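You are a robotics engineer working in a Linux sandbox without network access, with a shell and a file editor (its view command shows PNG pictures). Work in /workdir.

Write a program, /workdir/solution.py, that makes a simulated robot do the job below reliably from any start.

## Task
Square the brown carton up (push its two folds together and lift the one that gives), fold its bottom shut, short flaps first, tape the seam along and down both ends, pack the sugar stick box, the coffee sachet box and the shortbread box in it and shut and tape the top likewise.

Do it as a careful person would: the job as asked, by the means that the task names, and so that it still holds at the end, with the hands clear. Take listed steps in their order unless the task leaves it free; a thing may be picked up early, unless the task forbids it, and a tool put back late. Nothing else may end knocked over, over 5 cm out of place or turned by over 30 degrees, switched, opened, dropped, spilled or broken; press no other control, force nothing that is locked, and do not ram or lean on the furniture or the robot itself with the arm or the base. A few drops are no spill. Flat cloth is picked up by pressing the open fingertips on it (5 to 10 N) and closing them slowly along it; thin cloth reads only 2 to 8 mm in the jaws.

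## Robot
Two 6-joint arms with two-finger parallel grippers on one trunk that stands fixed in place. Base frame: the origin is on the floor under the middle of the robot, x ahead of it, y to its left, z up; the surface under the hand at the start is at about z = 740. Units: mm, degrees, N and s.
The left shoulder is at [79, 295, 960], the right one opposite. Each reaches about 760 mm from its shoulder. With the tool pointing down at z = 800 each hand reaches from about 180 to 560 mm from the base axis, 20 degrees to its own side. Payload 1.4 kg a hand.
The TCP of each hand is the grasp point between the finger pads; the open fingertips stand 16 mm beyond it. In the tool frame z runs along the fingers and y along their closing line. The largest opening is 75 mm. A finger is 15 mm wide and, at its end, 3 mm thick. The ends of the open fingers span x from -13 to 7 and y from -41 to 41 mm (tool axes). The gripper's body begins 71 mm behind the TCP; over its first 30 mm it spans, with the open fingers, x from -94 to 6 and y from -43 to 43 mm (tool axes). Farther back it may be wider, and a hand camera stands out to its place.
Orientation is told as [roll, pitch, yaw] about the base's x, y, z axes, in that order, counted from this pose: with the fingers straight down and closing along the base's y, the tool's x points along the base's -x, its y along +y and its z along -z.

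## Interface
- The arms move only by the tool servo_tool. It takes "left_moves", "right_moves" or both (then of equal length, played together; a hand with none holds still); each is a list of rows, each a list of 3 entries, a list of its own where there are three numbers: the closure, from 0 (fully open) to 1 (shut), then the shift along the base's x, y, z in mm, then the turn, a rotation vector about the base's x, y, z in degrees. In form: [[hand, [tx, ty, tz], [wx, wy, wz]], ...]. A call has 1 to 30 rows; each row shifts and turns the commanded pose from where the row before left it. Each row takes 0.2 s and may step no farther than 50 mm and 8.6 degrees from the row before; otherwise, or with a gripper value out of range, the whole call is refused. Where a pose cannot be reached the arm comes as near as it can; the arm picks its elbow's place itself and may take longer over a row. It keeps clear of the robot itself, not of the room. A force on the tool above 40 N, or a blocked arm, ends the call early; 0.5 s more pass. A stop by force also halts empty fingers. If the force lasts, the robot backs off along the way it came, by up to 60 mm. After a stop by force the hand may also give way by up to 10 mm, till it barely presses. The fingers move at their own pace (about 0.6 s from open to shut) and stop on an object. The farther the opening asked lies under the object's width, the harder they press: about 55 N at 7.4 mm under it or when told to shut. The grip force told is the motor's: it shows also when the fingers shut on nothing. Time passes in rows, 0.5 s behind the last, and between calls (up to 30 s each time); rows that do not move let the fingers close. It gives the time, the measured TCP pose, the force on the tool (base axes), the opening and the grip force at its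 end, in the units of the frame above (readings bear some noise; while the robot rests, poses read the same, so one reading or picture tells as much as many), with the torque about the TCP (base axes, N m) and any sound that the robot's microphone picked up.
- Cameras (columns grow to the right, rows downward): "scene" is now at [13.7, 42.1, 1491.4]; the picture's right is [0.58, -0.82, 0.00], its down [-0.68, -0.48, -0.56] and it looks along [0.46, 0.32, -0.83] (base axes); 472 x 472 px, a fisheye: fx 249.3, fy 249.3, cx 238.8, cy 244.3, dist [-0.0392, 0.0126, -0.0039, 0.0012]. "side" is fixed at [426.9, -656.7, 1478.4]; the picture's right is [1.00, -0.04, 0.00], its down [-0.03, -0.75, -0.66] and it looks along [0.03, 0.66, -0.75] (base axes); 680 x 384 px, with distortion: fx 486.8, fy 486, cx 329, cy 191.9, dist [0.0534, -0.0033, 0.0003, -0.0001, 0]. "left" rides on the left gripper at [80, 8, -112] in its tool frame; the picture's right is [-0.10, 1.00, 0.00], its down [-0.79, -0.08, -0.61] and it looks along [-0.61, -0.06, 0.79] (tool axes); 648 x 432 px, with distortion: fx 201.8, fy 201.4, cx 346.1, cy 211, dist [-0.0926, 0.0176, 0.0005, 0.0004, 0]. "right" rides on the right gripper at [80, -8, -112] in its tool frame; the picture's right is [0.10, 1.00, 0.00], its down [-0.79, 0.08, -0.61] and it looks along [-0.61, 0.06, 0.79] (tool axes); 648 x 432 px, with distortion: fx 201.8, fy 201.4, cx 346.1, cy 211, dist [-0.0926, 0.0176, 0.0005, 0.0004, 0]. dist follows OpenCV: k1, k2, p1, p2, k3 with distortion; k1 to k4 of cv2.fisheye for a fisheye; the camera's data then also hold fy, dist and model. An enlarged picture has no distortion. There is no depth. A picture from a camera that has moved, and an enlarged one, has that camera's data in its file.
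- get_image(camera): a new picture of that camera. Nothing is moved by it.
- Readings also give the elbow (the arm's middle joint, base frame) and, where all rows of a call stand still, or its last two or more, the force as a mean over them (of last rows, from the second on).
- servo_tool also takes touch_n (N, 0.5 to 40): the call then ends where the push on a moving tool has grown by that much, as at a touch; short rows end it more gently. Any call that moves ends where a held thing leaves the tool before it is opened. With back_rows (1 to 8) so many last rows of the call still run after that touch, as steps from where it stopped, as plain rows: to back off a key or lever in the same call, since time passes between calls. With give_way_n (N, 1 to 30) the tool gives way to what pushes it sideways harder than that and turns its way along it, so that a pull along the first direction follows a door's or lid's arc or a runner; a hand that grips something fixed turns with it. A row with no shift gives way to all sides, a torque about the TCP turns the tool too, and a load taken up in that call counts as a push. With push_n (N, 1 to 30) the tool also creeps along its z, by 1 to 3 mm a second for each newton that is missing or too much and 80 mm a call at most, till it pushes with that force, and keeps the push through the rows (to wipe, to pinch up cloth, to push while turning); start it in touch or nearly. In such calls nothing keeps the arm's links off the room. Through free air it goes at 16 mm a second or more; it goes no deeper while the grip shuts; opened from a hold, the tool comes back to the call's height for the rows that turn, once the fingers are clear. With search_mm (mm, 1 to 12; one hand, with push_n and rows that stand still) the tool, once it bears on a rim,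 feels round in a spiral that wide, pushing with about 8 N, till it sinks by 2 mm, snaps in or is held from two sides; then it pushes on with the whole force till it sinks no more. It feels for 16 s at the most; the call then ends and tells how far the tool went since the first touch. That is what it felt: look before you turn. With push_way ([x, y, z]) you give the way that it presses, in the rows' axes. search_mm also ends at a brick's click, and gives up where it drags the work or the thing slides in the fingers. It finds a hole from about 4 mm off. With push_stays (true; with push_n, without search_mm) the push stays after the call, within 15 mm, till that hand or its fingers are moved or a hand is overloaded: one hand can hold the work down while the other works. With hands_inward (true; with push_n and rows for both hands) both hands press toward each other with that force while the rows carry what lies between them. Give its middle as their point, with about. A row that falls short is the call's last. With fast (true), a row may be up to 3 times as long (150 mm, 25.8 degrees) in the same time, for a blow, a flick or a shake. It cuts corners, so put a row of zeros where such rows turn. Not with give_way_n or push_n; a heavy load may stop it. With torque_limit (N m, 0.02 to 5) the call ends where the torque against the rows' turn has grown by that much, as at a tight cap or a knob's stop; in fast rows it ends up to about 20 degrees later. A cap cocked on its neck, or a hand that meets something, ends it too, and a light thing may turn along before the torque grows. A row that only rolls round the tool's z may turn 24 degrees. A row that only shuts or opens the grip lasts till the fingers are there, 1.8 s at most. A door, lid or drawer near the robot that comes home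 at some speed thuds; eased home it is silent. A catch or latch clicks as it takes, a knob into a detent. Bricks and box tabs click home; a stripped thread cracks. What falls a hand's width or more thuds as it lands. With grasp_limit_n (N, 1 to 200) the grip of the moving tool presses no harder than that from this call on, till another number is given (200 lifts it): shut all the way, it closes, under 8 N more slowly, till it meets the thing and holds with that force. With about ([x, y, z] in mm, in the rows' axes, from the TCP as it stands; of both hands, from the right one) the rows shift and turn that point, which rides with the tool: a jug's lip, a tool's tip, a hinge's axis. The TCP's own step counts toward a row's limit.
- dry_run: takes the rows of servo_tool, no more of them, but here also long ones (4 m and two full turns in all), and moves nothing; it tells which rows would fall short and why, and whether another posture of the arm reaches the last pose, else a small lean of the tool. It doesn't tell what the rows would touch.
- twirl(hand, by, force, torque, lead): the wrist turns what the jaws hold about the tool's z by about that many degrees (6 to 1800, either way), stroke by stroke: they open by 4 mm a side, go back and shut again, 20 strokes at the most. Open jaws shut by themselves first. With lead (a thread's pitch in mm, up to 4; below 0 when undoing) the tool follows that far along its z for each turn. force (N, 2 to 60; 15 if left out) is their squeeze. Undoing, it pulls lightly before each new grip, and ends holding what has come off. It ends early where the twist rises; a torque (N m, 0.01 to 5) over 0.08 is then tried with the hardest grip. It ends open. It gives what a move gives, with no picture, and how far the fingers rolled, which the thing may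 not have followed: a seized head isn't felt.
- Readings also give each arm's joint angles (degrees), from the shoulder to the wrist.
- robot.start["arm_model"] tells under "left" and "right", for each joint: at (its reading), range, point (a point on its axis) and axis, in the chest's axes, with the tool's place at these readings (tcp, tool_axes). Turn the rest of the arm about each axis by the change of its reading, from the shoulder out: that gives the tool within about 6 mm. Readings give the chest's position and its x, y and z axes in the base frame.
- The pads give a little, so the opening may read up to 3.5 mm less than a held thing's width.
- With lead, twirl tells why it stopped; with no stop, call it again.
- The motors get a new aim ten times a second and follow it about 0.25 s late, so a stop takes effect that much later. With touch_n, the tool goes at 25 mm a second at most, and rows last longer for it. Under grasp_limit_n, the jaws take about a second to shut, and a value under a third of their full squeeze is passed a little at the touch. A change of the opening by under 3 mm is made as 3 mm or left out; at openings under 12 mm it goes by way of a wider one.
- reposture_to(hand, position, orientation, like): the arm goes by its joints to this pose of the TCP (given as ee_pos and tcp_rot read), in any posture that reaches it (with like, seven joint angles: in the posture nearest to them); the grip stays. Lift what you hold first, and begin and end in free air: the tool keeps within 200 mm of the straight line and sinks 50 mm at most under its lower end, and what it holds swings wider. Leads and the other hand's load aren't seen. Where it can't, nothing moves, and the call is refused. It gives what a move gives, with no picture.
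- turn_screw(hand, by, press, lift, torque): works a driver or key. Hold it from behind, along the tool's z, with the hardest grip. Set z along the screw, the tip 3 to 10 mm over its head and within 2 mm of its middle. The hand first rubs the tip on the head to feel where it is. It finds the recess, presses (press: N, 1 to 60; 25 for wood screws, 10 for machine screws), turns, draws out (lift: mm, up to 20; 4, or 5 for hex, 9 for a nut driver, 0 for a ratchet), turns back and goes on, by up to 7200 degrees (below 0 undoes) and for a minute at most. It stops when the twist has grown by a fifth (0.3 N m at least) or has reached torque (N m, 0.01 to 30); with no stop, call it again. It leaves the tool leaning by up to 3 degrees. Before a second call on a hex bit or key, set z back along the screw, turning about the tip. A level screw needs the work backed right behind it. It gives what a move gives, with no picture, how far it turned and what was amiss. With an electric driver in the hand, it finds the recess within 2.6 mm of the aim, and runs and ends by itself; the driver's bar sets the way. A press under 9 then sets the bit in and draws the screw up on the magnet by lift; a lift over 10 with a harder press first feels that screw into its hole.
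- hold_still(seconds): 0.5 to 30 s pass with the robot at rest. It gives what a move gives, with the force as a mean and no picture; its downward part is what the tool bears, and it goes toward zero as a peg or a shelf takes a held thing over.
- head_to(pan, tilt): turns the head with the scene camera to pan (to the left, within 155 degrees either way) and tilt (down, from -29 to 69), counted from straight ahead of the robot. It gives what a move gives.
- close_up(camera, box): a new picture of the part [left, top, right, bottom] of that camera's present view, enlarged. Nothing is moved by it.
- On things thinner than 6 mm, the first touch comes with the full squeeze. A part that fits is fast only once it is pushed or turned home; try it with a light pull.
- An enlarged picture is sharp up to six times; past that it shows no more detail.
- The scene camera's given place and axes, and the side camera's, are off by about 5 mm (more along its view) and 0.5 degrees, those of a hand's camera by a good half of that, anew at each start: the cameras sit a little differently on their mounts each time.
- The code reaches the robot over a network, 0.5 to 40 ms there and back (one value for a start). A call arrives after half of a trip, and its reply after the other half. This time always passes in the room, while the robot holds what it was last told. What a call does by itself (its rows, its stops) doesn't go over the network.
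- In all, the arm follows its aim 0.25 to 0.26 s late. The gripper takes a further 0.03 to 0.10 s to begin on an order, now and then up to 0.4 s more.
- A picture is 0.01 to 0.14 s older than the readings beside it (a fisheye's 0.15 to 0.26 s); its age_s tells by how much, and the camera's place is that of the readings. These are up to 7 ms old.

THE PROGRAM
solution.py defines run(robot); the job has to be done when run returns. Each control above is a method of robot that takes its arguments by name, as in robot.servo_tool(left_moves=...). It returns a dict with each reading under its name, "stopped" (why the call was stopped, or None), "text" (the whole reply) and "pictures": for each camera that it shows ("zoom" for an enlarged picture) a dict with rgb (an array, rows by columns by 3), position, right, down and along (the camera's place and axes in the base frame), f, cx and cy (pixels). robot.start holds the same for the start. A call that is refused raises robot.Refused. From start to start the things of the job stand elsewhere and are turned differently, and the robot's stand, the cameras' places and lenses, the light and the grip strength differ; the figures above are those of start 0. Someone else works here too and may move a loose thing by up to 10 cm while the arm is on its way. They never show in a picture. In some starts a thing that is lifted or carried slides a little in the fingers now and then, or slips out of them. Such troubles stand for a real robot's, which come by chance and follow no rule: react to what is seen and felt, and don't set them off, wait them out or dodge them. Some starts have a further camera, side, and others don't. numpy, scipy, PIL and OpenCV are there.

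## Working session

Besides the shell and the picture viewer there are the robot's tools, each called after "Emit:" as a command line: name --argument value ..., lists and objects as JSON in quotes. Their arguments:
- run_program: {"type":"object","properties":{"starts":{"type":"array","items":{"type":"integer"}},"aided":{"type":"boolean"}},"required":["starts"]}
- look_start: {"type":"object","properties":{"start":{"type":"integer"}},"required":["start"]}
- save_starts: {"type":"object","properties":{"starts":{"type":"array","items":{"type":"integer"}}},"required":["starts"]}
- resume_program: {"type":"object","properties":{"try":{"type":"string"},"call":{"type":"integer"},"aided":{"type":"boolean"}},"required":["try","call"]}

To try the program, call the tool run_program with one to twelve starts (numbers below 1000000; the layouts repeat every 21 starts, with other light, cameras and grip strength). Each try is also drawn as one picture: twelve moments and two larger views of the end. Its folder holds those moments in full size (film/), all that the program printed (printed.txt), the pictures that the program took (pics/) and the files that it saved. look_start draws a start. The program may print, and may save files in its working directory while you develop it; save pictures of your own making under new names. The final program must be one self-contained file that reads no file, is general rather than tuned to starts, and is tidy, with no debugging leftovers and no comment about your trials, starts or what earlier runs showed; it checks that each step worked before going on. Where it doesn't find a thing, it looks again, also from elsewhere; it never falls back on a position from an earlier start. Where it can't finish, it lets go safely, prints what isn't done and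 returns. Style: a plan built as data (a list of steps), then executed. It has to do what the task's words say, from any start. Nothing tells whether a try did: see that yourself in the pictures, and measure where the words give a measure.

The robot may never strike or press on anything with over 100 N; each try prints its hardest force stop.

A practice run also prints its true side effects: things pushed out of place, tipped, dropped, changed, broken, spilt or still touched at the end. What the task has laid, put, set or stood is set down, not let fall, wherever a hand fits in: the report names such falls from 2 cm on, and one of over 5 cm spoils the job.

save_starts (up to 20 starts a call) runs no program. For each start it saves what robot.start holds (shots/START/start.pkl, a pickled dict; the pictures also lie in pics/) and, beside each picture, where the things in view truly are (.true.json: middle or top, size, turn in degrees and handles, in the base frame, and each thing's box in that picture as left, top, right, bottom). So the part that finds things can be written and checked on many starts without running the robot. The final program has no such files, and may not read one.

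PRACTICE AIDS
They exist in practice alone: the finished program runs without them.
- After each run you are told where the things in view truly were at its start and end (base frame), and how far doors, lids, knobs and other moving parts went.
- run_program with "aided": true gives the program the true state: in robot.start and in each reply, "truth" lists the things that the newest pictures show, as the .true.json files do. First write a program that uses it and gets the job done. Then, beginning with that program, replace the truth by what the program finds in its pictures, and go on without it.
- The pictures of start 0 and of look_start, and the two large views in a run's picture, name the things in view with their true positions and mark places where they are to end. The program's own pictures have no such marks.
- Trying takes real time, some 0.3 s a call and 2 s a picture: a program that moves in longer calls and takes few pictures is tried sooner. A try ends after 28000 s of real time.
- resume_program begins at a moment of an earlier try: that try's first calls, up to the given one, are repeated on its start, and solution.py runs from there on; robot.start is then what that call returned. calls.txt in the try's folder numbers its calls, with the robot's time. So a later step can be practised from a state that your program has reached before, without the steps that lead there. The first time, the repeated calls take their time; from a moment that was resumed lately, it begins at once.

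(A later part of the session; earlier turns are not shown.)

```bash
cd /workdir; sed -n 420,875p src/e_job.py
```

```text
        def over(u, n, t, roll=0.0):
            return left.eased(Pose(carton.at(u, n, t), rot(carton.a, roll) @ wedge(carton, 0, PACKING_LEAN)), spare=12)

        depth = -SHORT_HINGE + BOARD / 2 + floor + size[2] - 8 + abs(roll) * .45
        entry = [over(5, 0, 195), over(15, 0, 140), over(30, 0, 100), over(36, across * .5, depth + 65, roll * .5)]
        self.travel(left, entry[0])
        self.go(left, *map(left.bearing, entry[1:]), step=14)
        self.set_box_down(over(38, across, depth, roll), 14 * carton.a)
        self.go(left, *[pose.gripping(left.pose.grip) for pose in entry[:0:-1]], over(5, 0, 175).gripping(left.pose.grip), step=16)
        self.park()
        return top

    def pack(self, name):
        top = GOODS[name][2]
        for _ in range(3):
            if self.eyes.shows_inside(self.see_carton(), name):
                self.packed[name] = top
                self.goods.pop(name, None)
                return
            self.tidy_goods()
            top = self.put_in(name)
        raise Trouble(f'the {name} is not in the carton')

    def slide_carton(self):
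        """Slide the flat carton to its place under a fingertip of each hand."""
        def fingers(carton, height=0.0, press=0.0, goal=None):
            poses = {}
            for arm in self.body.arms:
                point = carton.at(120 * arm.sign) * [1, 1, 0]
                pull = 0 * Z if goal is None else goal.at(120 * arm.sign) * [1, 1, 0] - point
                poses[arm] = dragging(arm, point + (TABLE + 11 + height) * Z, 4.5 * pull / max(np.linalg.norm(pull), 10) - press * Z)
            return poses

        for _ in range(4):
            if self.see_carton().near(self.squaring_place(), 16, 4):
                return
            carton = self.approach(self.see_carton, lambda carton: fingers(carton, 40))
            place = self.squaring_place()
            beyond = carton.between(place, 2)
            self.together([fingers(carton, 8), fingers(carton, 0, 8)], step=9)
            self.together([fingers(carton.between(place, k), 0, 8, beyond) for k in np.linspace(0, 1, 6)], step=10)
            self.together([fingers(place, 0, 8), fingers(place), fingers(place, 40)], step=12)
            self.carton = place
        raise Trouble('the carton does not come to its place')

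    def square_up(self):
        """Push the two folds together, lift the one that gives, and crease the tube well past square."""
        left, right = self.left, self.right

        def hands(carton):
            """Where the left fold is to be pushed to, the finger that stops it there, and the one by the right fold."""
            a, away = carton.a, np.cross(Z, carton.a)
            reach = LENGTH / 2 + WIDTH / 2 * cos_sin(carton.corner)[0]
            stop = carton.at(-reach - 14) * [1, 1, 0] + TABLE * Z
            upright = pointing(-Z, -away)
            leaning = left.eased(touching(stop - 3 * a, -Z, rot(away, -32) @ upright), TIP, 14).R
            return stop, touching(stop - 3 * a, -Z, leaning), touching(stop + (2 * reach + 36) * a, -Z, rot(away, -4) @ upright)

        def waiting(carton):
            _, backing, lifter = hands(carton)
            return {left: backing.shifted(35 * Z), right: lifter.shifted(35 * Z)}

        carton = self.approach(self.see_carton, waiting)
        a, away = carton.a, np.cross(Z, carton.a)
        stop, backing, lifter = hands(carton)
        R = lifter.R
        self.move({left: [backing.shifted(8 * Z), backing.pushing(-4 * Z), backing.pushing(-14 * Z)],
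                   right: [lifter.shifted(8 * Z), lifter.pushing(-3 * Z)]}, step=8)
        backing = replace(backing, p=self.body.measured(left).p)
        lifter = lifter.shifted((self.body.measured(right).p - lifter.p) * Z)
        self.go(right, lifter.shifted(1.5 * Z), lifter.shifted(1.5 * Z - 31 * a).pushing(-4 * a), step=7)
        lifter = replace(lifter, p=self.body.measured(right).p * [1, 1, 0] + lifter.p * Z)
        spot = np.array([0, 5, 4.0])
        hinge = lifter.p + R @ spot - (WIDTH + 7) * a - 8.5 * Z
        for force, lift in ((12, 10), (18, 15), (23, 19), (26, 23), (26, 33)):
            self.move({left: [backing.pushing(0.7 * force * a - 14 * Z)] * 3,
                       right: [lifter.shifted(lift * Z).pushing(-force * a, spot)] * 3}, step=10)

        def fold(angle):
            c, s = cos_sin(angle)
            return hinge + WIDTH * (a * c + Z * s)

        def squeeze(angle):
            return np.interp(angle, (15, 30, 45, 60, 90), (21, 14, 9, 5.5, 2.5))

        def raising(angle):
            axes = rot(a, np.interp(angle, (30, 90), (0, 26))) @ R
            return placed(fold(angle) + 2 * Z, axes, spot).pushing(unit(stop - fold(angle)) * squeeze(angle), spot)

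        def raise_fold(angles):
            self.move({left: [backing.pushing(0.7 * squeeze(angle) * a - min(14, 4 + squeeze(angle)) * Z) for angle in angles],
                       right: [raising(angle) for angle in angles]}, step=12)

        def creasing(angle, share, down, side):
            axes = rot(a, 26 + 6 * share) @ rot(away, -41 * share + max(0, angle - 90) / 4) @ R
            contact = spot + share * np.array([0, 1, -6])
            place = fold(angle) + BOARD * cos_sin(angle)[1] * a + 2 * Z
            return placed(place, axes, contact).pushing(-side * cos_sin(angle)[1] * a - down * Z, contact)

        raise_fold(range(15, 46, 3))
        if (self.body.measured(right).p - right.pose.p) @ a > 16:
            self.go(right, *[placed(fold(angle) + 25 * a, R, spot) for angle in (45, 30, 15, 5)], step=12)
            raise Trouble('the fold did not give')
        raise_fold(range(50, 91, 5))
        self.go(right, *[creasing(90, k, 2 + 6 * k * k, 2.5) for k in np.linspace(.1, 1, 10)], step=10)
        self.go(left, backing.shifted(10 * Z - 12 * a), backing.shifted(100 * Z - 60 * a), step=15)
        self.carton = replace(carton, corner=135.0).standing_at(stop + (LENGTH / 2 - 60) * a)
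        self.park(left)
        self.go(right, *[creasing(angle, 1, 8, 2.5) for angle in np.linspace(90, 140, 10)], step=10)
        self.body.wait(20)
        self.go(right, *[creasing(angle, 1, 3.5, 1) for angle in np.linspace(140, 95, 8)], step=10)
        self.go(right, right.pose.relaxed().shifted(40 * a + 50 * Z), step=12)
        self.carton = replace(carton, corner=92.0).standing_at(stop + LENGTH / 2 * a)
        self.park(right)
        if not 72 < self.see_carton().corner < 112:
            raise Trouble('the carton does not stay square')

    def lay_down(self):
        """Carry the taped carton between two fingertips and lay it with its open end toward the robot.

        Squeezed off its middle, a carton that stands with its shut end up swings over as it is lifted."""
        def squeezing(point, yaw, force=0.0, gap=0.0):
            poses = {}
            for arm, R in ((self.left, tilted(-70, 50, 30)), (self.right, tilted(*lookup(yaw, [(-80, 60, 45), (-47, 64, 57), (-33, 74, 57)]), 72))):
                inward = -arm.sign * toward(yaw)
                wall = point - (LENGTH / 2 + BOARD + gap) * inward
                poses[arm] = touching(wall, inward, arm.eased(placed(wall, R), TIP).R).pushing(force * (inward + Z / 15))
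            return poses

        def spot(carton):
            return carton.at(0, 50, 15) if carton.tip else carton.at(0, -50, -15)

        for _ in range(3):
            carton = self.see_carton()
            if carton.near(LYING_PLACE, 40, 12) if carton.tip else not carton.flaps['back']:
                return
            carton = self.approach(self.see_carton, lambda carton: squeezing(spot(carton), carton.yaw, 0, 40))
            goal = carton.tumbled()[0] if carton.flaps['back'] else carton
            goal = goal.between(LYING_PLACE, 1)
            start, end, away = spot(carton), spot(goal), np.cross(Z, goal.a)
            # share of the way, and how far above and short of the straight line
            stages = [(0, 20, 0), (1, 20, 0)] if carton.tip else [(0, 53, -5), (.3, 73, 3), (1, 62, 35), (1, 47, 25)]
            self.together([squeezing(start, carton.yaw, 0, 4), squeezing(start, carton.yaw, 10)], step=8)
            self.together([squeezing(start + (end - start) * share + above * Z - short * away, carton.between(goal, share).yaw, 10)
                           for share, above, short in stages + [(1, -3, 0)]], step=6)
            self.together([squeezing(end, goal.yaw), squeezing(end + 10 * Z, goal.yaw, 0, 40)], step=8)
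            self.carton = goal
            self.park()
        raise Trouble('the carton does not come to lie in its place')

    def hook_flap(self):
        """Raise the lying carton's upper flap on one finger until the jaws can shut on it; gives the carton then."""
        left, hooked = self.left, 20.0 if self.carton.floored else 35.0

        def tipped(carton, by):
            """The carton tipped about its far edge, and drawn a little nearer."""
            c, s = cos_sin(by)
            shift = np.cross(Z, carton.a) * (carton.foot * (1 - c) + (WIDTH / 2 + BOARD) * s - by / 2)
            return replace(carton, tip=90 - by).standing_at(carton.centre + shift)

        def under(carton, by):
            R = by_handle(tipped(carton, hooked)).R
            return Pose(by_handle(tipped(carton, by)).p + np.interp(by, (0, hooked), (-12, JAWS / 2 - 4)) * R[:, 1], R, OPEN)

        carton = self.approach(self.see_carton, lambda carton: {left: under(carton, 0).backed(75)})
        self.go(left, under(carton, 0).backed(70), *[under(carton, by) for by in np.linspace(0, hooked, 5)], step=14)
        pose = by_handle(tipped(carton, hooked))
        self.shut_on_flap(left, *[pose.shifted((1 - k) * (JAWS / 2 - 4) * pose.R[:, 1]).gripping(k) for k in np.linspace(.15, 1, 7)])
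        return tipped(carton, hooked)

    def take_handle(self):
        carton = self.approach(self.see_carton, lambda carton: {self.left: by_handle(carton).backed(75).gripping(OPEN)})
        self.take_flap(self.left, by_handle(carton))
        return carton

    def stand_up(self):
        """Take the lying carton by its upper flap and stand it with that end up."""
        left, pose = self.left, by_handle(self.see_carton())
        start = self.take_handle() if min(left.margin(pose), left.margin(pose.backed(75))) > 4 else self.hook_flap()
        end = start.between(FOLDING_PLACE, 1)
        path = [by_handle(start.between(end, k)).shifted(22 * min(1, 4 * k) * Z).pushing(1.2 * Z) for k in np.linspace(0, 1, 9)[1:]]
        self.go(left, *path, step=20, turn=4)
        self.go(left, by_handle(end), step=8)
        self.leave_flap(left)
        self.carton = end
        self.park()
        if self.see_carton().tip:
            raise Trouble('the carton does not stand')

    def move_gun(self, goal):
        """Carry the gun low over the table to another place, unless it is there."""
        right, end = self.right, gun_grasp(goal, FROM_BEHIND)
        for _ in range(3):
            if close_to(gun_grasp(self.see_gun(), FROM_BEHIND), end, 22, 12):
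                return
            gun = self.approach(self.see_gun, lambda gun: {right: gun_grasp(gun, FROM_BEHIND).backed(80).gripping(OPEN)})
            self.gun_home = self.gun_home or gun
            self.take_gun(gun, FROM_BEHIND)
            self.go(right, right.bearing(right.pose.shifted(15 * Z)), right.bearing(end.shifted(15 * Z)), end, turn=5)
            self.leave_gun(goal)
            self.park()
        raise Trouble('the tape gun does not come to its place')

    def take_gun(self, gun, hold):
        right, pose = self.right, gun_grasp(gun, hold)
        self.go(right, pose.backed(70).gripping(OPEN), pose.gripping(OPEN))
        self.go(right, pose.gripping(HALF), pose, grasp_limit_n=200)
        if not 17 < self.body.opening(right) < 28:
            raise Trouble('the right hand has not got the gun')
        right.load = np.c_[in_hand(GUN_BALLS[:, :3], hold), GUN_BALLS[:, 3]]
        right.weight, right.mass_centre, self.gun = GUN_WEIGHT, in_hand(GUN_MASS, hold), None
        self.gun_hold = hold

    def leave_gun(self, place):
        right, pose = self.right, self.right.pose.relaxed().gripping(0.2)
        self.go(right, pose, pose, pose.shifted(80 * Z))
        right.unload()
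        self.gun = place

    def gun_stand(self):
        return on_table(max(455, self.room.front + 145), -422, 55, GUN_SIZE)

    def lay_gun_ready(self):
        self.move_gun(self.gun_stand())
        self.gun_home = self.gun_home or self.gun

    def put_gun_back(self):
        self.move_gun(self.gun_home)

    def fold_left_flap(self):
        """Bring the carton to its place, and bend the left flap in so far that it stays shut."""
        left, right = self.left, self.right
        carton = self.carton = replace(self.take_handle().between(FOLDING_PLACE, 1), corner=90.0)
        self.go(left, by_handle(carton, -4), step=10, turn=3)
        self.travel(right, by_right_flap(carton).backed(75).gripping(OPEN))
        self.take_flap(right, by_right_flap(carton))
        self.bend(right, lambda angle: by_right_flap(carton, angle), 0, 22)
        carton.flaps = dict(carton.flaps, right=22.0)
        self.leave_flap(left)
        self.travel(left, on_left_flap(carton, 0, 0, 35))
        carton.flaps['left'] = 146.0
        self.push_flap(left, partial(on_left_flap, carton), 0, 146)
        self.body.wait(15)
        self.go(left, *[on_left_flap(carton, angle, 0, 4) for angle in np.linspace(146, 80, 5)],
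                on_left_flap(carton, 60, 0, 30), on_left_flap(carton, 30, 0, 50), step=12)
        carton.flaps['left'] = 86.0

    def fold_right_flap(self):
        """Hold the right flap down until the front flap has come over it."""
        left, right = self.left, self.right
        carton = self.see_carton() if self.idle(right) else self.carton
        if carton.flaps['front']:
            return
        self.travel(left, by_long_flap(carton, 'front').backed(75).gripping(OPEN))
        self.take_flap(left, by_long_flap(carton, 'front'))
        if not self.idle(right):
            self.bend(right, lambda angle: by_right_flap(carton, angle), 22, 10)
            self.leave_flap(right, 60)
        carton.flaps['right'] = 10.0
        self.travel(right, on_right_flap(carton, 10, 0, 28))
        carton.flaps['right'] = 98.0
        self.push_flap(right, partial(on_right_flap, carton), 10, 98)
        self.body.wait(8)
        self.bend(left, lambda angle: by_long_flap(carton, 'front', angle), 0, 32)
        self.go(right, on_right_flap(carton, 90, 0, 4), right.eased(on_right_flap(carton, 90).shifted(85 * Z), TIP), step=15)
        carton.flaps['right'] = 86.0
        self.crease('front', 32)

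    def press_front_flap(self, brace):
        right, carton = self.right, self.carton
        carton.flaps['front'] = 37.0
        self.travel(right, on_front_flap(carton, 36, 0, 30))
        carton.flaps['front'] = 90.0
        self.push_flap(right, partial(on_front_flap, carton), 36, 90, brace)
        self.go(right, on_front_flap(carton, 90, 12), step=8)

    def fold_long_flaps(self):
        """Turn the carton for taping, press the front flap down with the right hand, and crease the back one."""
        left = self.left
        if self.carton.flaps['back']:
            return
        carton = self.approach(self.see_carton, lambda carton: {left: by_long_flap(carton, 'back').backed(75).gripping(OPEN)})
        self.take_flap(left, by_long_flap(carton, 'back'))
        self.carton = carton.between(TAPING_PLACE, 1)
        self.go(left, by_long_flap(self.carton, 'back'), step=10, turn=2)
        self.press_front_flap(BRACE)
        self.crease('back', 0)

    def hold_flaps_shut(self):
        """Press the back flap down beside the front one, and level the left hand on both by feeling each."""
        left, right, carton = self.left, self.right, self.see_carton()
        carton.flaps['back'] = 37.0
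        if self.idle(right):
            self.press_front_flap(0)
        self.travel(left, on_back_flap(carton, 36, 0, 22))
        carton.flaps['back'] = 90.0
        shift = self.push_flap(left, partial(on_back_flap, carton), 36, 90, 0) * [1, 1, 0]

        def fingertips(pitch):
            self.go(left, left.firmly(over_both_flaps(carton, pitch).shifted(shift), -Z), turn=4)
            hand = self.body.measured(left)
            return [(hand.p + hand.R @ (TIP + side * 26 * Y) - carton.on_top())[2] for side in (1, -1)]

        far, near = fingertips(-9)[0], fingertips(7)[1]
        print('   tips', round(far, 1), round(near, 1))
        if max(far, near) > 25 or abs(far - near) > 12:
            raise Trouble('the long flaps do not shut')
        fingertips(far - near - 1.3)
        self.go(right, on_front_flap(carton, 80, 0, 20), on_front_flap(carton, 60, 0, 40), step=25)

    def roller(self, u, above, lean, force=0 * Z, across=0.0):
        """The right hand's pose that has the gun's roller at a place by the carton's top."""
        across = across - lookup(lean, WRIST_GIVE)[0] + (0, 6, -6)[self.strokes % 3]
        (spot, hold), point = self.gun_in_hand, self.carton.on_top(u, across, above) + self.offset + self.trim
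        poses = [placed(point, hanging(-self.carton.a, lean + more) @ hold, spot) for more in range(0, 14, 2)]
        pose = next((pose for pose in poses if self.right.margin(pose) > 8), poses[-1])
        return self.right.bearing(pose).pushing(force, spot)

    def draw(self, *stages, step=8):
        """Lead the roller through stages. Where it strays, trim the aim; where it bears on the carton, note the surface."""
        self.go(self.right, *[self.roller(*stage) for stage in stages], step=step)
        hand, pose = self.body.measured(self.right), self.right.pose
        error = pose.p - self.trim - hand.p + (pose.R - hand.R) @ self.gun_in_hand[0]
        if np.linalg.norm(error) > 35:
            raise Trouble('the tape gun is held back')
        push = unit(stages[-1][3]) if np.any(stages[-1][3:4]) else 0 * Z
        self.offset = self.offset - push * (error @ push)
        self.trim = self.trim + 0.8 * (error - push * (error @ push))
        return np.linalg.norm(error)

    def bring_roller(self, *stages):
        """Draw through the air, until the roller is really at the last stage."""
        for _ in range(4):
            if self.draw(*stages) < 3.5:
                return
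            stages = stages[-1:]

    def lift_gun(self):
        """Take the gun, and find how it sits in the fingers by setting its roller on the top, off the seam."""
        right = self.right
        gun = self.approach(self.see_gun, lambda gun: {right: gun_grasp(gun, FROM_AHEAD).backed(80).gripping(OPEN)})
        self.take_gun(gun, FROM_AHEAD)
        self.go(right, *[right.bearing(right.pose.shifted(height * Z)) for height in (40, 90)])
        self.gun_in_hand = in_hand(GUN_ROLLER, FROM_AHEAD), FROM_AHEAD
        self.offset = self.trim = 0 * Z
        self.travel(right, self.roller(85, 50, 12, across=-48))
        self.go(right, self.roller(85, 25, 12, across=-48), self.roller(85, 2, 12, -2 * Z, -48), step=7)
        self.body.wait(1)
        hand, (spot, hold) = self.body.measured(right), self.gun_in_hand
        seen = self.eyes.roller(hand, hand.p + hand.R @ spot, hand.R @ hold.T, self.see_carton().on_top(above=ROLLER_RADIUS)[2])
        if seen is None:
            raise Trouble('the roller is not to be seen on the carton')
        point, axes = seen
        if np.linalg.norm(point - hand.p - hand.R @ spot) > 42:
            raise Trouble('the gun has slid in the fingers')
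        self.gun_in_hand = hand.R.T @ (point - hand.p), axes.T @ hand.R
        self.go(right, self.roller(90, 35, 12, across=-40), self.roller(175, 35, 0), self.roller(170, -50, -22))

    def tape_seam(self):
        """Draw tape up the right end, along the seam and down the left end."""
        left, carton, draw = self.left, self.carton, self.draw
        a, n, end = carton.a, carton.n, LENGTH / 2 + BOARD + ROLLER_RADIUS
        for side in (0, 7, -7, 14, -14):
            self.bring_roller((end + 14, -50, -22, 0 * Z, side))
            self.bring_roller((end + 10, -45, -22, 0 * Z, side))
            self.body.sounds = ''
            draw((end, -44, -22, 0 * Z, side), (end, -43, -22, -5 * a, side), step=5)
            draw((end, -30, -22, -6 * a, side), step=4)
            if 'rip' in self.body.sounds:
                break
            draw((end + 14, -34, -22, 0 * Z, side))
        else:
            raise Trouble('the tape does not take')
        for height in (-56, -30, -10):
            draw((end, height, -22, -5.5 * a, side), step=4)
        self.go(self.right, self.roller(end, 8, -22, -5 * a, side), self.roller(end, 22, -22, -4 * a, side), step=5)
        self.bring_roller((100, 30, -10), (104, 24, 18))
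        draw((104, 8, 18), (104, 8, 18), (104, 12, 18, -2 * Z), (104, 12, 18, -6 * Z), step=5)
        draw((114, 12, 18, -6 * Z), step=4)
        draw((82, 12, 18, -6 * Z), step=4)
        draw((52, 12, 20, -6 * Z), step=4)
        lifted = left.pose.relaxed().shifted(8 * Z)
        hold = placed(carton.on_top(-30, 68, 3), tilted(carton.yaw - 45, 52, -45))
        self.go(left, lifted, lifted, lifted.shifted(-35 * a), lifted.shifted(40 * n - 70 * a + 20 * Z).gripping(HALF),
                hold.shifted(70 * n - 60 * a + 35 * Z), hold.shifted(20 * n + 35 * Z), hold.shifted(15 * Z),
                left.firmly(hold, -Z), step=25)
        self.see_carton()
        draw((-36, 12, 35, -6 * Z), step=4)
        draw((-100, 12, 46, -6 * Z), step=4)
        draw((-117, 12, 48, -6 * Z), step=4)
        self.bring_roller((-118, 18, 50), (-end - 14, 20, 52))
        self.bring_roller((-end - 12, -12, 54))
        draw((-end, -12, 54), (-end, -12, 54, 5.2 * a))
        draw((-end, -32, 54, 5.2 * a), step=4)
        draw((-end, -52, 54, 5.2 * a), step=4)
        self.go(self.right, self.roller(-end, -50, 35, 3 * a), turn=3)
        draw((-end - 30, -50, 35))
        self.go(left, hold.shifted(15 * Z), hold.shifted(70 * n - 60 * a + 35 * Z))
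        self.park(left)

    def rest_gun(self):
        right, stand = self.right, self.gun_stand()
        if len(right.load):
            pose = gun_grasp(stand, self.gun_hold)
            self.travel(right, pose.shifted(90 * Z))
            self.go(right, right.bearing(pose.shifted(25 * Z)), pose.shifted(2 * Z), step=15)
            self.leave_gun(stand)
        self.park(right)

    def check_tape(self):
        bare = self.eyes.bare_seam(self.see_carton())
        self.strokes = self.strokes + 1 if bare else 0
        if bare:
            raise Trouble(f'{bare} mm of the seam are bare')


# ---------------------------------------------------------------- the plan

@dataclass(eq=False)
class Step:
    """Something to do, and the steps that lead up to it again after trouble."""
    name: str
    action: Callable
    lead_up: list = field(default_factory=list)


def shutting(end):
    """The steps that fold and tape one end of the carton."""
    ready = Step('lay the tape gun ready', Job.lay_gun_ready)
    hold = Step(f'hold the {end} shut', Job.hold_flaps_shut)
    lift = Step(f'take the tape gun to the {end}', Job.lift_gun, [ready, hold])
    tape = Step(f'tape the {end}', Job.tape_seam, [ready, hold, lift])
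    rest = Step(f'lay the tape gun beside the {end}', Job.rest_gun)
    return [ready,
            Step(f'fold the left {end} flap', Job.fold_left_flap),
            Step(f'fold the right {end} flap', Job.fold_right_flap),
            Step(f'fold the long {end} flaps', Job.fold_long_flaps),
            hold, lift, tape, rest,
            Step(f'see that the {end} is taped', Job.check_tape, [ready, hold, lift, tape, rest])]


CLEARING = [Step('set the goods ready', Job.tidy_goods), Step('slide the carton into place', Job.slide_carton)]
TIPPING = Step('tip the carton over', Job.lay_down)
PLAN = [
    Step('look round', Job.survey),
    *CLEARING,
    Step('square the carton up', Job.square_up, CLEARING),
    Step('stand the carton bottom up', Job.stand_up),
    *shutting('bottom'),
    TIPPING,
    Step('stand the carton top up', Job.stand_up, [TIPPING]),
    *[Step(f'pack the {name}', partial(Job.pack, name=name)) for name in GOODS],
    *shutting('top'),
    Step('put the tape gun back', Job.put_gun_back),
]
```

```bash
cd /workdir; cat src/dev_hook.py; cat v/h2.py; cat build.py
```

```text
# ======== development only
import sys,pickle,warnings,types,traceback
warnings.simplefilter('ignore'); np.set_printoptions(precision=1,suppress=True,linewidth=200)
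sys.path.insert(0,'/workdir')
from lib0 import project as _project
EDGE=dict(enumerate([(250,735),(260,520),(200,600),(245,530),(295,440),(330,530),(240,600),(210,620),(340,470),(205,500),(265,550),(225,520),(300,520),(205,600),(340,540),(270,500),(270,500),(200,520),(230,600),(215,600),(270,460)]))
import builtins
LOG=open('log.txt','w'); TRACK=open('track.txt','w')
def print(*a,**k): builtins.print(*a,file=LOG,flush=True)
D=types.SimpleNamespace(n=0,T={},job=None,looks=[],states={},start=None,fails=[])
def note(reply):
    for t in reply.get('truth',[]): D.T[t['name'].replace('brown carton ','')]=dict(t,n=D.n)
def true_carton(guess=None):
    T=D.T; g=lambda k:np.array(T[k]['centre'],float)
    if not all(k in T for k in ('back wall','brown carton','back top flap','back bottom flap')): return None
    C=(g('back wall')+g('brown carton'))/2
    d=g('back wall')-g('brown carton'); t=np.array(T['back wall']['axis'],float); corner=180-T['back wall']['now']
    if 'back top flap' in T and 'back bottom flap' in T: t=unit(np.array(T['back top flap']['pivot'])-T['back bottom flap']['pivot'])
    a=np.array(T['back top flap']['axis'],float) if 'back top flap' in T else a
    a=unit(a)*np.sign(a@toward(-65)); yaw=heading(a); floored=guess.floored if guess else False
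    end='top' if floored else 'bottom'; t=unit(g('back '+end+' flap') if 0 else np.array(T['back '+end+' flap']['pivot'])-g('back wall'))
    tip=np.degrees(np.arctan2(-t@np.cross(Z,a),t[2])); n=np.cross(t,a)
    if (g('back wall')-g('brown carton'))@n<0: d=-d
    if abs(corner-90)>1.5 and (d@a>0)!=(corner<90): corner=180-corner
    flaps={}
    for k in SIDES:
        f=T.get(f'{k} {end} flap')
        if f and (k=='front' or k+' wall' in T):
            v=g(k+' wall' if k!='front' else 'brown carton')-C
            if k in('left','right'): side='right' if v@a>0 else 'left'
            else: side='back' if v@n>0 else 'front'
            flaps[side]=f['now']
    c=Carton(C[0],C[1],yaw,tip,corner,floored,dict(dict.fromkeys(SIDES,0.),**flaps)); c.z=C[2]; c.roll=np.degrees(np.arcsin(a[2])); return c
def cstr(c):
    if c is None: return '?'
    return f"({c.x:.0f},{c.y:.0f}) yaw {c.yaw:.0f}"+(f" tip {c.tip:.0f}" if abs(c.tip)>1.5 else '')+(f" roll {c.roll:.0f}" if abs(getattr(c,'roll',0))>1.5 else '')+(f" dz {c.z-c.centre[2]:.0f}" if abs(getattr(c,'z',c.centre[2])-c.centre[2])>3 else '')+(f" al {c.corner:.0f}" if abs(c.corner-90)>2.5 else '')+' '+' '.join(f'{k[0]}{v:.0f}' for k,v in c.flaps.items() if abs(v)>1.5)
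def true_box(name,size):
    t=D.T[name]; return on_table(*t['centre'][:2],t['yaw'],size)
def record(kind,pic,guess):
    b=D.job.body; D.looks.append(dict(kind=kind,n=D.n,pic={k:v for k,v in pic.items() if k!='rgb'},png=cv2.imencode('.png',pic['rgb'])[1],truth={k:v for k,v in D.T.items() if v['n']==D.n},guess=plain(guess),reading={k:v for k,v in b.reading.items() if k not in('pictures','truth','text')},load=[a.load for a in b.arms],step=D.step))
def plain(x):
    if isinstance(x,dict): return {k:plain(v) for k,v in x.items()}
    if isinstance(x,list): return [plain(v) for v in x]
    if isinstance(x,tuple): return tuple(plain(v) for v in x)
    if hasattr(x,'__dataclass_fields__'): return ('__',type(x).__name__,{k:plain(getattr(x,k)) for k in x.__dataclass_fields__})
    return x
def unplain(x):
    if isinstance(x,dict): return {k:unplain(v) for k,v in x.items()}
    if isinstance(x,list): return [unplain(v) for v in x]
    if isinstance(x,tuple) and len(x)==3 and isinstance(x[0],str) and x[0]=='__': return globals()[x[1]](**unplain(x[2]))
    if isinstance(x,tuple): return tuple(unplain(v) for v in x)
    return x
#EYES
def fresh(k): return D.T.get(k,{}).get('n',-9)>=D.n-1
_look=Eyes.look
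def look(s,points):
    v=_look(s,points); f=sys._getframe(1); kind=f.f_code.co_name; L=f.f_locals
    record(kind,D.last['pictures']['zoom'],[L.get(k) for k in ('point','axes','height')] if kind=='roller' else L.get('guess',L.get('guesses',L.get('carton')))); D.looks[-1].update(mount=s.mount,wood=s.wood,anywhere=L.get('anywhere')); return v
Eyes.look=look
def spy(name,report):
    f=getattr(Eyes,name)
    def g(s,*a):
        r=f(s,*a); D.looks[-1]['result']=plain(r)
        try: t='NOT SEEN' if r is None and name!='calibrate' else report(s,r,*a)
        except Exception as e: t=f'? {e!r}'
        if t: print('   see',D.n,name,t)
        return r
    setattr(Eyes,name,g)
def rep_carton(s,c,g,any):
    t=true_carton(g); moved=g and (np.hypot(c.x-g.x,c.y-g.y)>40 or c.tip!=g.tip)
    if t is None or not fresh('back wall'): return f'moved {cstr(g)} -> {cstr(c)}' if moved else ''
    e=np.array([c.x-t.x,c.y-t.y,c.yaw-t.yaw,c.corner-t.corner])
    if moved or (abs(e)>[6,6,3,8]).any() or abs(c.tip-t.tip)>20: return f'{"moved "+cstr(g)+" -> " if moved else ""}{cstr(c)} TRUE {cstr(t)}'
def berr(b,k,per): return np.r_[b.centre[:2]-D.T[k]['centre'][:2],wrapped(heading(b.axes[:,0])-D.T[k]['yaw'],per)]
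def rep_goods(s,G,g,any):
    return ' '.join(f'{k[:3]} {berr(b,k,180)}' for k,b in G.items() if fresh(k) and abs(berr(b,k,180)).max()>6)+' '.join(f' {k[:3]} moved {(b.centre-g[k].centre)[:2]}' for k,b in G.items() if g[k] and np.linalg.norm(b.centre-g[k].centre)>25)
def rep_gun(s,b,g,any):
    k='red tape gun'; return (f'err {berr(b,k,360)}' if fresh(k) and abs(berr(b,k,360)).max()>6 else '')+(f' moved {(b.centre-g.centre)[:2]}' if g and np.linalg.norm(b.centre-g.centre)>30 else '')
def rep_roller(s,r,hand,point,axes,h):
    A=D.job.carton.axes; out=f'seen-read {(r[0]-point)@A} turn {turn_between(axes,r[1])@A}'
    if fresh('red tape gun'): P,G=true_gun(axes); out+=f' err {(r[0]-P)@A}'
    return out
spy('carton',rep_carton); spy('goods',rep_goods); spy('gun',rep_gun); spy('roller',rep_roller); spy('calibrate',lambda s,r:f'{s.mount[:3]} {s.mount[3:].round(2).tolist()}')
spy('room',lambda s,r:f'{r.front} {r.left} {[(f.centre[:2],f.size[1]) for f in r.fixtures]}')
def true_gun(axes):
    t=D.T['red tape gun']; c=np.array(t['centre'],float); d=unit(c-np.array(t['handles'][0]))
    from scipy.optimize import least_squares
    def res(w):
        G=turned(w)@axes; v=G[:,1] if abs(G[2,1])<abs(G[2,0]) else G[:,0]
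        return np.r_[(G@unit([94,18,0])-d)*57,np.degrees(np.arccos(G[2,2]))-t['tilt'],w*[.05,.05,.5]]
    G=turned(least_squares(res,np.zeros(3)).x)@axes; return c+G@GUN_ROLLER,G
def roller_str(job):
    b=job.body; m=b.measured(b.right); spot,hold=job.gun_in_hand; c=true_carton(job.carton); out=f" rol{((m.p+m.R@spot-c.on_top())@c.axes).round()}"
    if 'look' in OPT:
        job.eyes.look(m.p+m.R@spot+lattice(2)*250); P,G=true_gun(m.R@hold.T); out+=f" true{((P-c.on_top())@c.axes).round()} turn{(turn_between(m.R@hold.T,G)@c.axes).round()}"
    if OPT.get('look')=='2' and (m.p+m.R@spot-c.on_top())@c.a>30:
        if not hasattr(D,'side'): D.side=b.call('get_image',camera='side')['pictures']['side']
        u,v=_project(D.side,c.on_top(110))[0]; b.call('close_up',camera='side',box=[int(u-57),int(v-40),int(u+57),int(v+40)])
    return out
_call=Body.call
def call(s,name,**k):
    D.n+=1; r=D.last=_call(s,name,**k); note(r)
    f=sys._getframe(1); names=[]
    while f:
        if f.f_code.co_name not in('go','move','play','run','run1','f','call','g','<module>') and f.f_code.co_filename==call.__code__.co_filename: names.append(f.f_code.co_name)
        f=f.f_back
    try: c=cstr(true_carton(D.job.carton))+('' if fresh('back wall') else '?')
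    except Exception: c='?'
    builtins.print(D.n,name[:5],'<'.join(names[:3]),'|',c,'|',*[f"{k[:3]}{np.array(D.T[k]['centre']).round().astype(int).tolist()}{D.T[k]['yaw']:.0f}{'' if fresh(k) else '?'}".replace(' ','') for k in ['red tape gun',*GOODS] if k in D.T],'|',*[f"{a.side[0]}{s.measured(a).p.round().astype(int).tolist()}{s.opening(a):.0f}".replace(' ','') for a in s.arms],*[l for l in r['text'].split('\n') if 'heard' in l or 'reach' in l],file=TRACK,flush=True)
    return r
Body.call=call
_play=Body.play
def play(s,*a):
    r=_play(s,*a)
    if r[0]: print('  stop',D.n,r[0][:110])
    return r
Body.play=play
_move=Body.move
def move(s,paths,**k):
    f=sys._getframe(1); names=[]
    while f:
        if f.f_code.co_name not in('go','move','travel','run','<module>') and f.f_code.co_filename==move.__code__.co_filename: names.append(f'{f.f_code.co_name}:{f.f_lineno}')
        f=f.f_back
    s.sounds0=len(s.sounds)
    try: _move(s,paths,**k)
    except Trouble as e: print('  !!',D.n,names[:2],str(e)[:60]); raise
    if any(n.split(':')[0] in OPT.get('v','').split(',') for n in names) and 'park' not in str(names):
        print('  ',D.n,names[0].split(':')[0][:9],cstr(true_carton(D.job.carton)),*[f'e{a.side[0]}{(s.measured(a).p-a.pose.p).round()}' for a in paths],s.sounds[s.sounds0:].replace('heard:',''),roller_str(D.job) if 'tape_seam' in str(names) and s.right in paths else '',tip_str(D.job,list(paths)[0]) if 'push_flap' in names[0] else '')
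Body.move=move
def tip_str(job,arm):
    c=true_carton(job.carton); side='front' if 'long' in D.step else 'back' if 'hold' in D.step else arm.side; f=c.flap(side); m=job.body.measured(arm); P=m.p+m.R@TIP-f.hinge; an=c.flaps[side]
    return f"tip r{P@f.along(an):.0f} h{P@f.outward(an):.0f} n{P@c.n:.0f}"
def post_mortem(job):
    b=job.body; P=job.carton.centre if job.carton else [450,-100,800]
    for cam,h in (('scene',90),('side',150)):
        try:
            u,v=_project(b.call('get_image',camera=cam)['pictures'][cam],P)[0]; b.call('close_up',camera=cam,box=[int(max(u-h,0)),int(max(v-h*.8,0)),int(u+h),int(min(v+h*.8,384))])
        except Exception as e: print('no',cam)
real_run=run
def run(robot):
    try: run1(robot)
    finally:
        try: robot.close_up(camera='scene',box=[226,440,246,460])
        except Exception: pass
        pickle.dump(D.looks,open('looks.pkl','wb')); LOG.close(); L=open('log.txt').read().split('\n')
        builtins.print(len(D.fails),'troubles |',*[l[:50] for l in L if l][-1:],'| stops',sum(l.startswith('  stop') for l in L))
def run1(robot):
    note(robot.start); job=D.job=Job(robot); first=0; D.n=0; D.step=''
    if 'resume' in OPT:
        import glob,re
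        tr,n=[(d.split('/')[-2],n) for d in glob.glob(f'/workdir/runs/{OPT["resume"]}*/calls.txt') for n,t in re.findall(r'^(\d+) ([\d.]+) s',open(d).read(),re.M) if abs(float(t)-robot.start['time_s'])<.16 and int(n) in pickle.load(open(d.replace('calls.txt','states.pkl'),'rb'))][0]; print('resumed',tr,n)
        S=pickle.load(open(f'/workdir/runs/{tr}/states.pkl','rb')); D.states={k:v for k,v in S.items() if k<=int(n)}; st=unplain(S[int(n)]); D.n=int(n); first=st['next']; D.T=dict(st['T'],**D.T)
        job.__dict__.update(st['job']); job.eyes.__dict__.update(st['eyes'])
        for a,x in zip(job.body.arms,st['arms']): a.__dict__.update(x)
    class Stop(Exception): pass
    count=[0]
    def wrap(st,i):
        act=st.action
        def f(job):
            D.step=name=st.name
            if i>=int(OPT.get('upto',99)) or count[0]>=int(OPT.get('steps',999)): raise Stop
            count[0]+=1
            try: act(job)
            except Trouble as trouble:
                print(f'FAILED {name}: {trouble} |',D.n,cstr(true_carton(job.carton))); D.fails.append(name); post_mortem(job)
                if OPT.get('retry')=='0': raise Stop
                raise
            c=true_carton(job.carton); extra=''
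            if name.startswith('pack') and c: t=D.T[name[9:]]; extra=f"{(np.array(t['centre'])-c.centre)@c.axes} yaw {wrapped(t['yaw']-c.yaw,180):.0f} tilt {t['tilt']}"
            print(f'{i} #{D.n} t={job.body.reading["time_s"]:.0f} {name}:',cstr(c),extra,job.body.sounds.replace('heard:','').replace(', ',' ').replace('rip','r').replace(' r','r') if 'tape_seam' not in OPT.get('v','') else ''); job.body.sounds=''
            D.states[D.n]=plain(dict(next=i+1,T=dict(D.T),job={k:v for k,v in job.__dict__.items() if k not in('body','left','right','go','move','eyes')},eyes={k:v for k,v in job.eyes.__dict__.items() if k!='body'},arms=[dict(a.__dict__) for a in job.body.arms]))
            pickle.dump(D.states,open('states.pkl','wb'))
        st.action=f
    for i,st in enumerate(PLAN): wrap(st,i)
    del PLAN[:first]; globals()['Job']=type('J',(),{'__new__':lambda c,r:job})
    try: real_run(robot)
    except Stop: pass
    except Exception: traceback.print_exc(file=LOG)
    if 'steps' in OPT: post_mortem(job)
"""true hand-camera poses from silhouettes of truly known things"""
import sys; sys.path.insert(0,'/workdir')
from vis import *
import pickle
Body.measured,Body.opening=REAL
def undist(pic,png,f=300,W=840,H=600):
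    rgb=cv2.imdecode(png,1); K=np.array([[pic['f'],0,pic['cx']],[0,pic['fy'],pic['cy']],[0,0,1]]); K2=np.array([[f,0,W/2],[0,f,H/2],[0,0,1.]])
    m1,m2=cv2.initUndistortRectifyMap(K,np.array(pic['dist']),None,K2,(W,H),cv2.CV_32F)
    return dict(rgb=cv2.remap(rgb,m1,m2,cv2.INTER_CUBIC),f=f,cx=W/2,cy=H/2,**{k:np.array(pic[k],float) for k in('position','right','down','along')})
if __name__=='__main__':
  run=sys.argv[1]; d=pickle.load(open(f'runs/{run}/hand.pkl','rb')); ims=[]
  for s in d['shots'][int(sys.argv[2])::int(sys.argv[3])]:
    T=s['T']; D.T=T; c=flat_truth({('brown carton '+k):v for k,v in T.items()}); p=undist(s['pic'],s['png'])
    v=View(p,np.zeros(6)); g=true_box('red tape gun',GUN_SIZE)
    S=[b.points() for b in c.panels()]+[true_box(k,GOODS[k]).points() for k in GOODS]+gun_outline(g.centre,g.axes)
    ims.append(draw(p['rgb'],v,[x for x in S if ((x-v.position)@v.axes[:,2]).min()>30]))
  sheet(ims,4,scale=.5)
import sys
parts=['a_geom','b_arms','c_things','d_eyes','e_job']
def source(extra=()):
    import os
    return ''.join(open(f'/workdir/src/{p}.py').read() for p in parts+list(extra) if os.path.exists(f'/workdir/src/{p}.py'))
if __name__=='__main__':
    # build.py final | build.py dev [k=v ...]
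    if sys.argv[1]=='final': s=source(['f_run'])
    else: s=source(['f_run'])+'\n\nOPT='+repr(dict(a.split('=',1) for a in sys.argv[2:]))+'\n'+open('/workdir/src/dev_hook.py').read()
    open('/workdir/solution.py','w').write(s)
    for a in sys.argv[2:]:
        if a.startswith('exp='): open('/workdir/solution.py','a').write('\n'+open(a[4:]).read())
```

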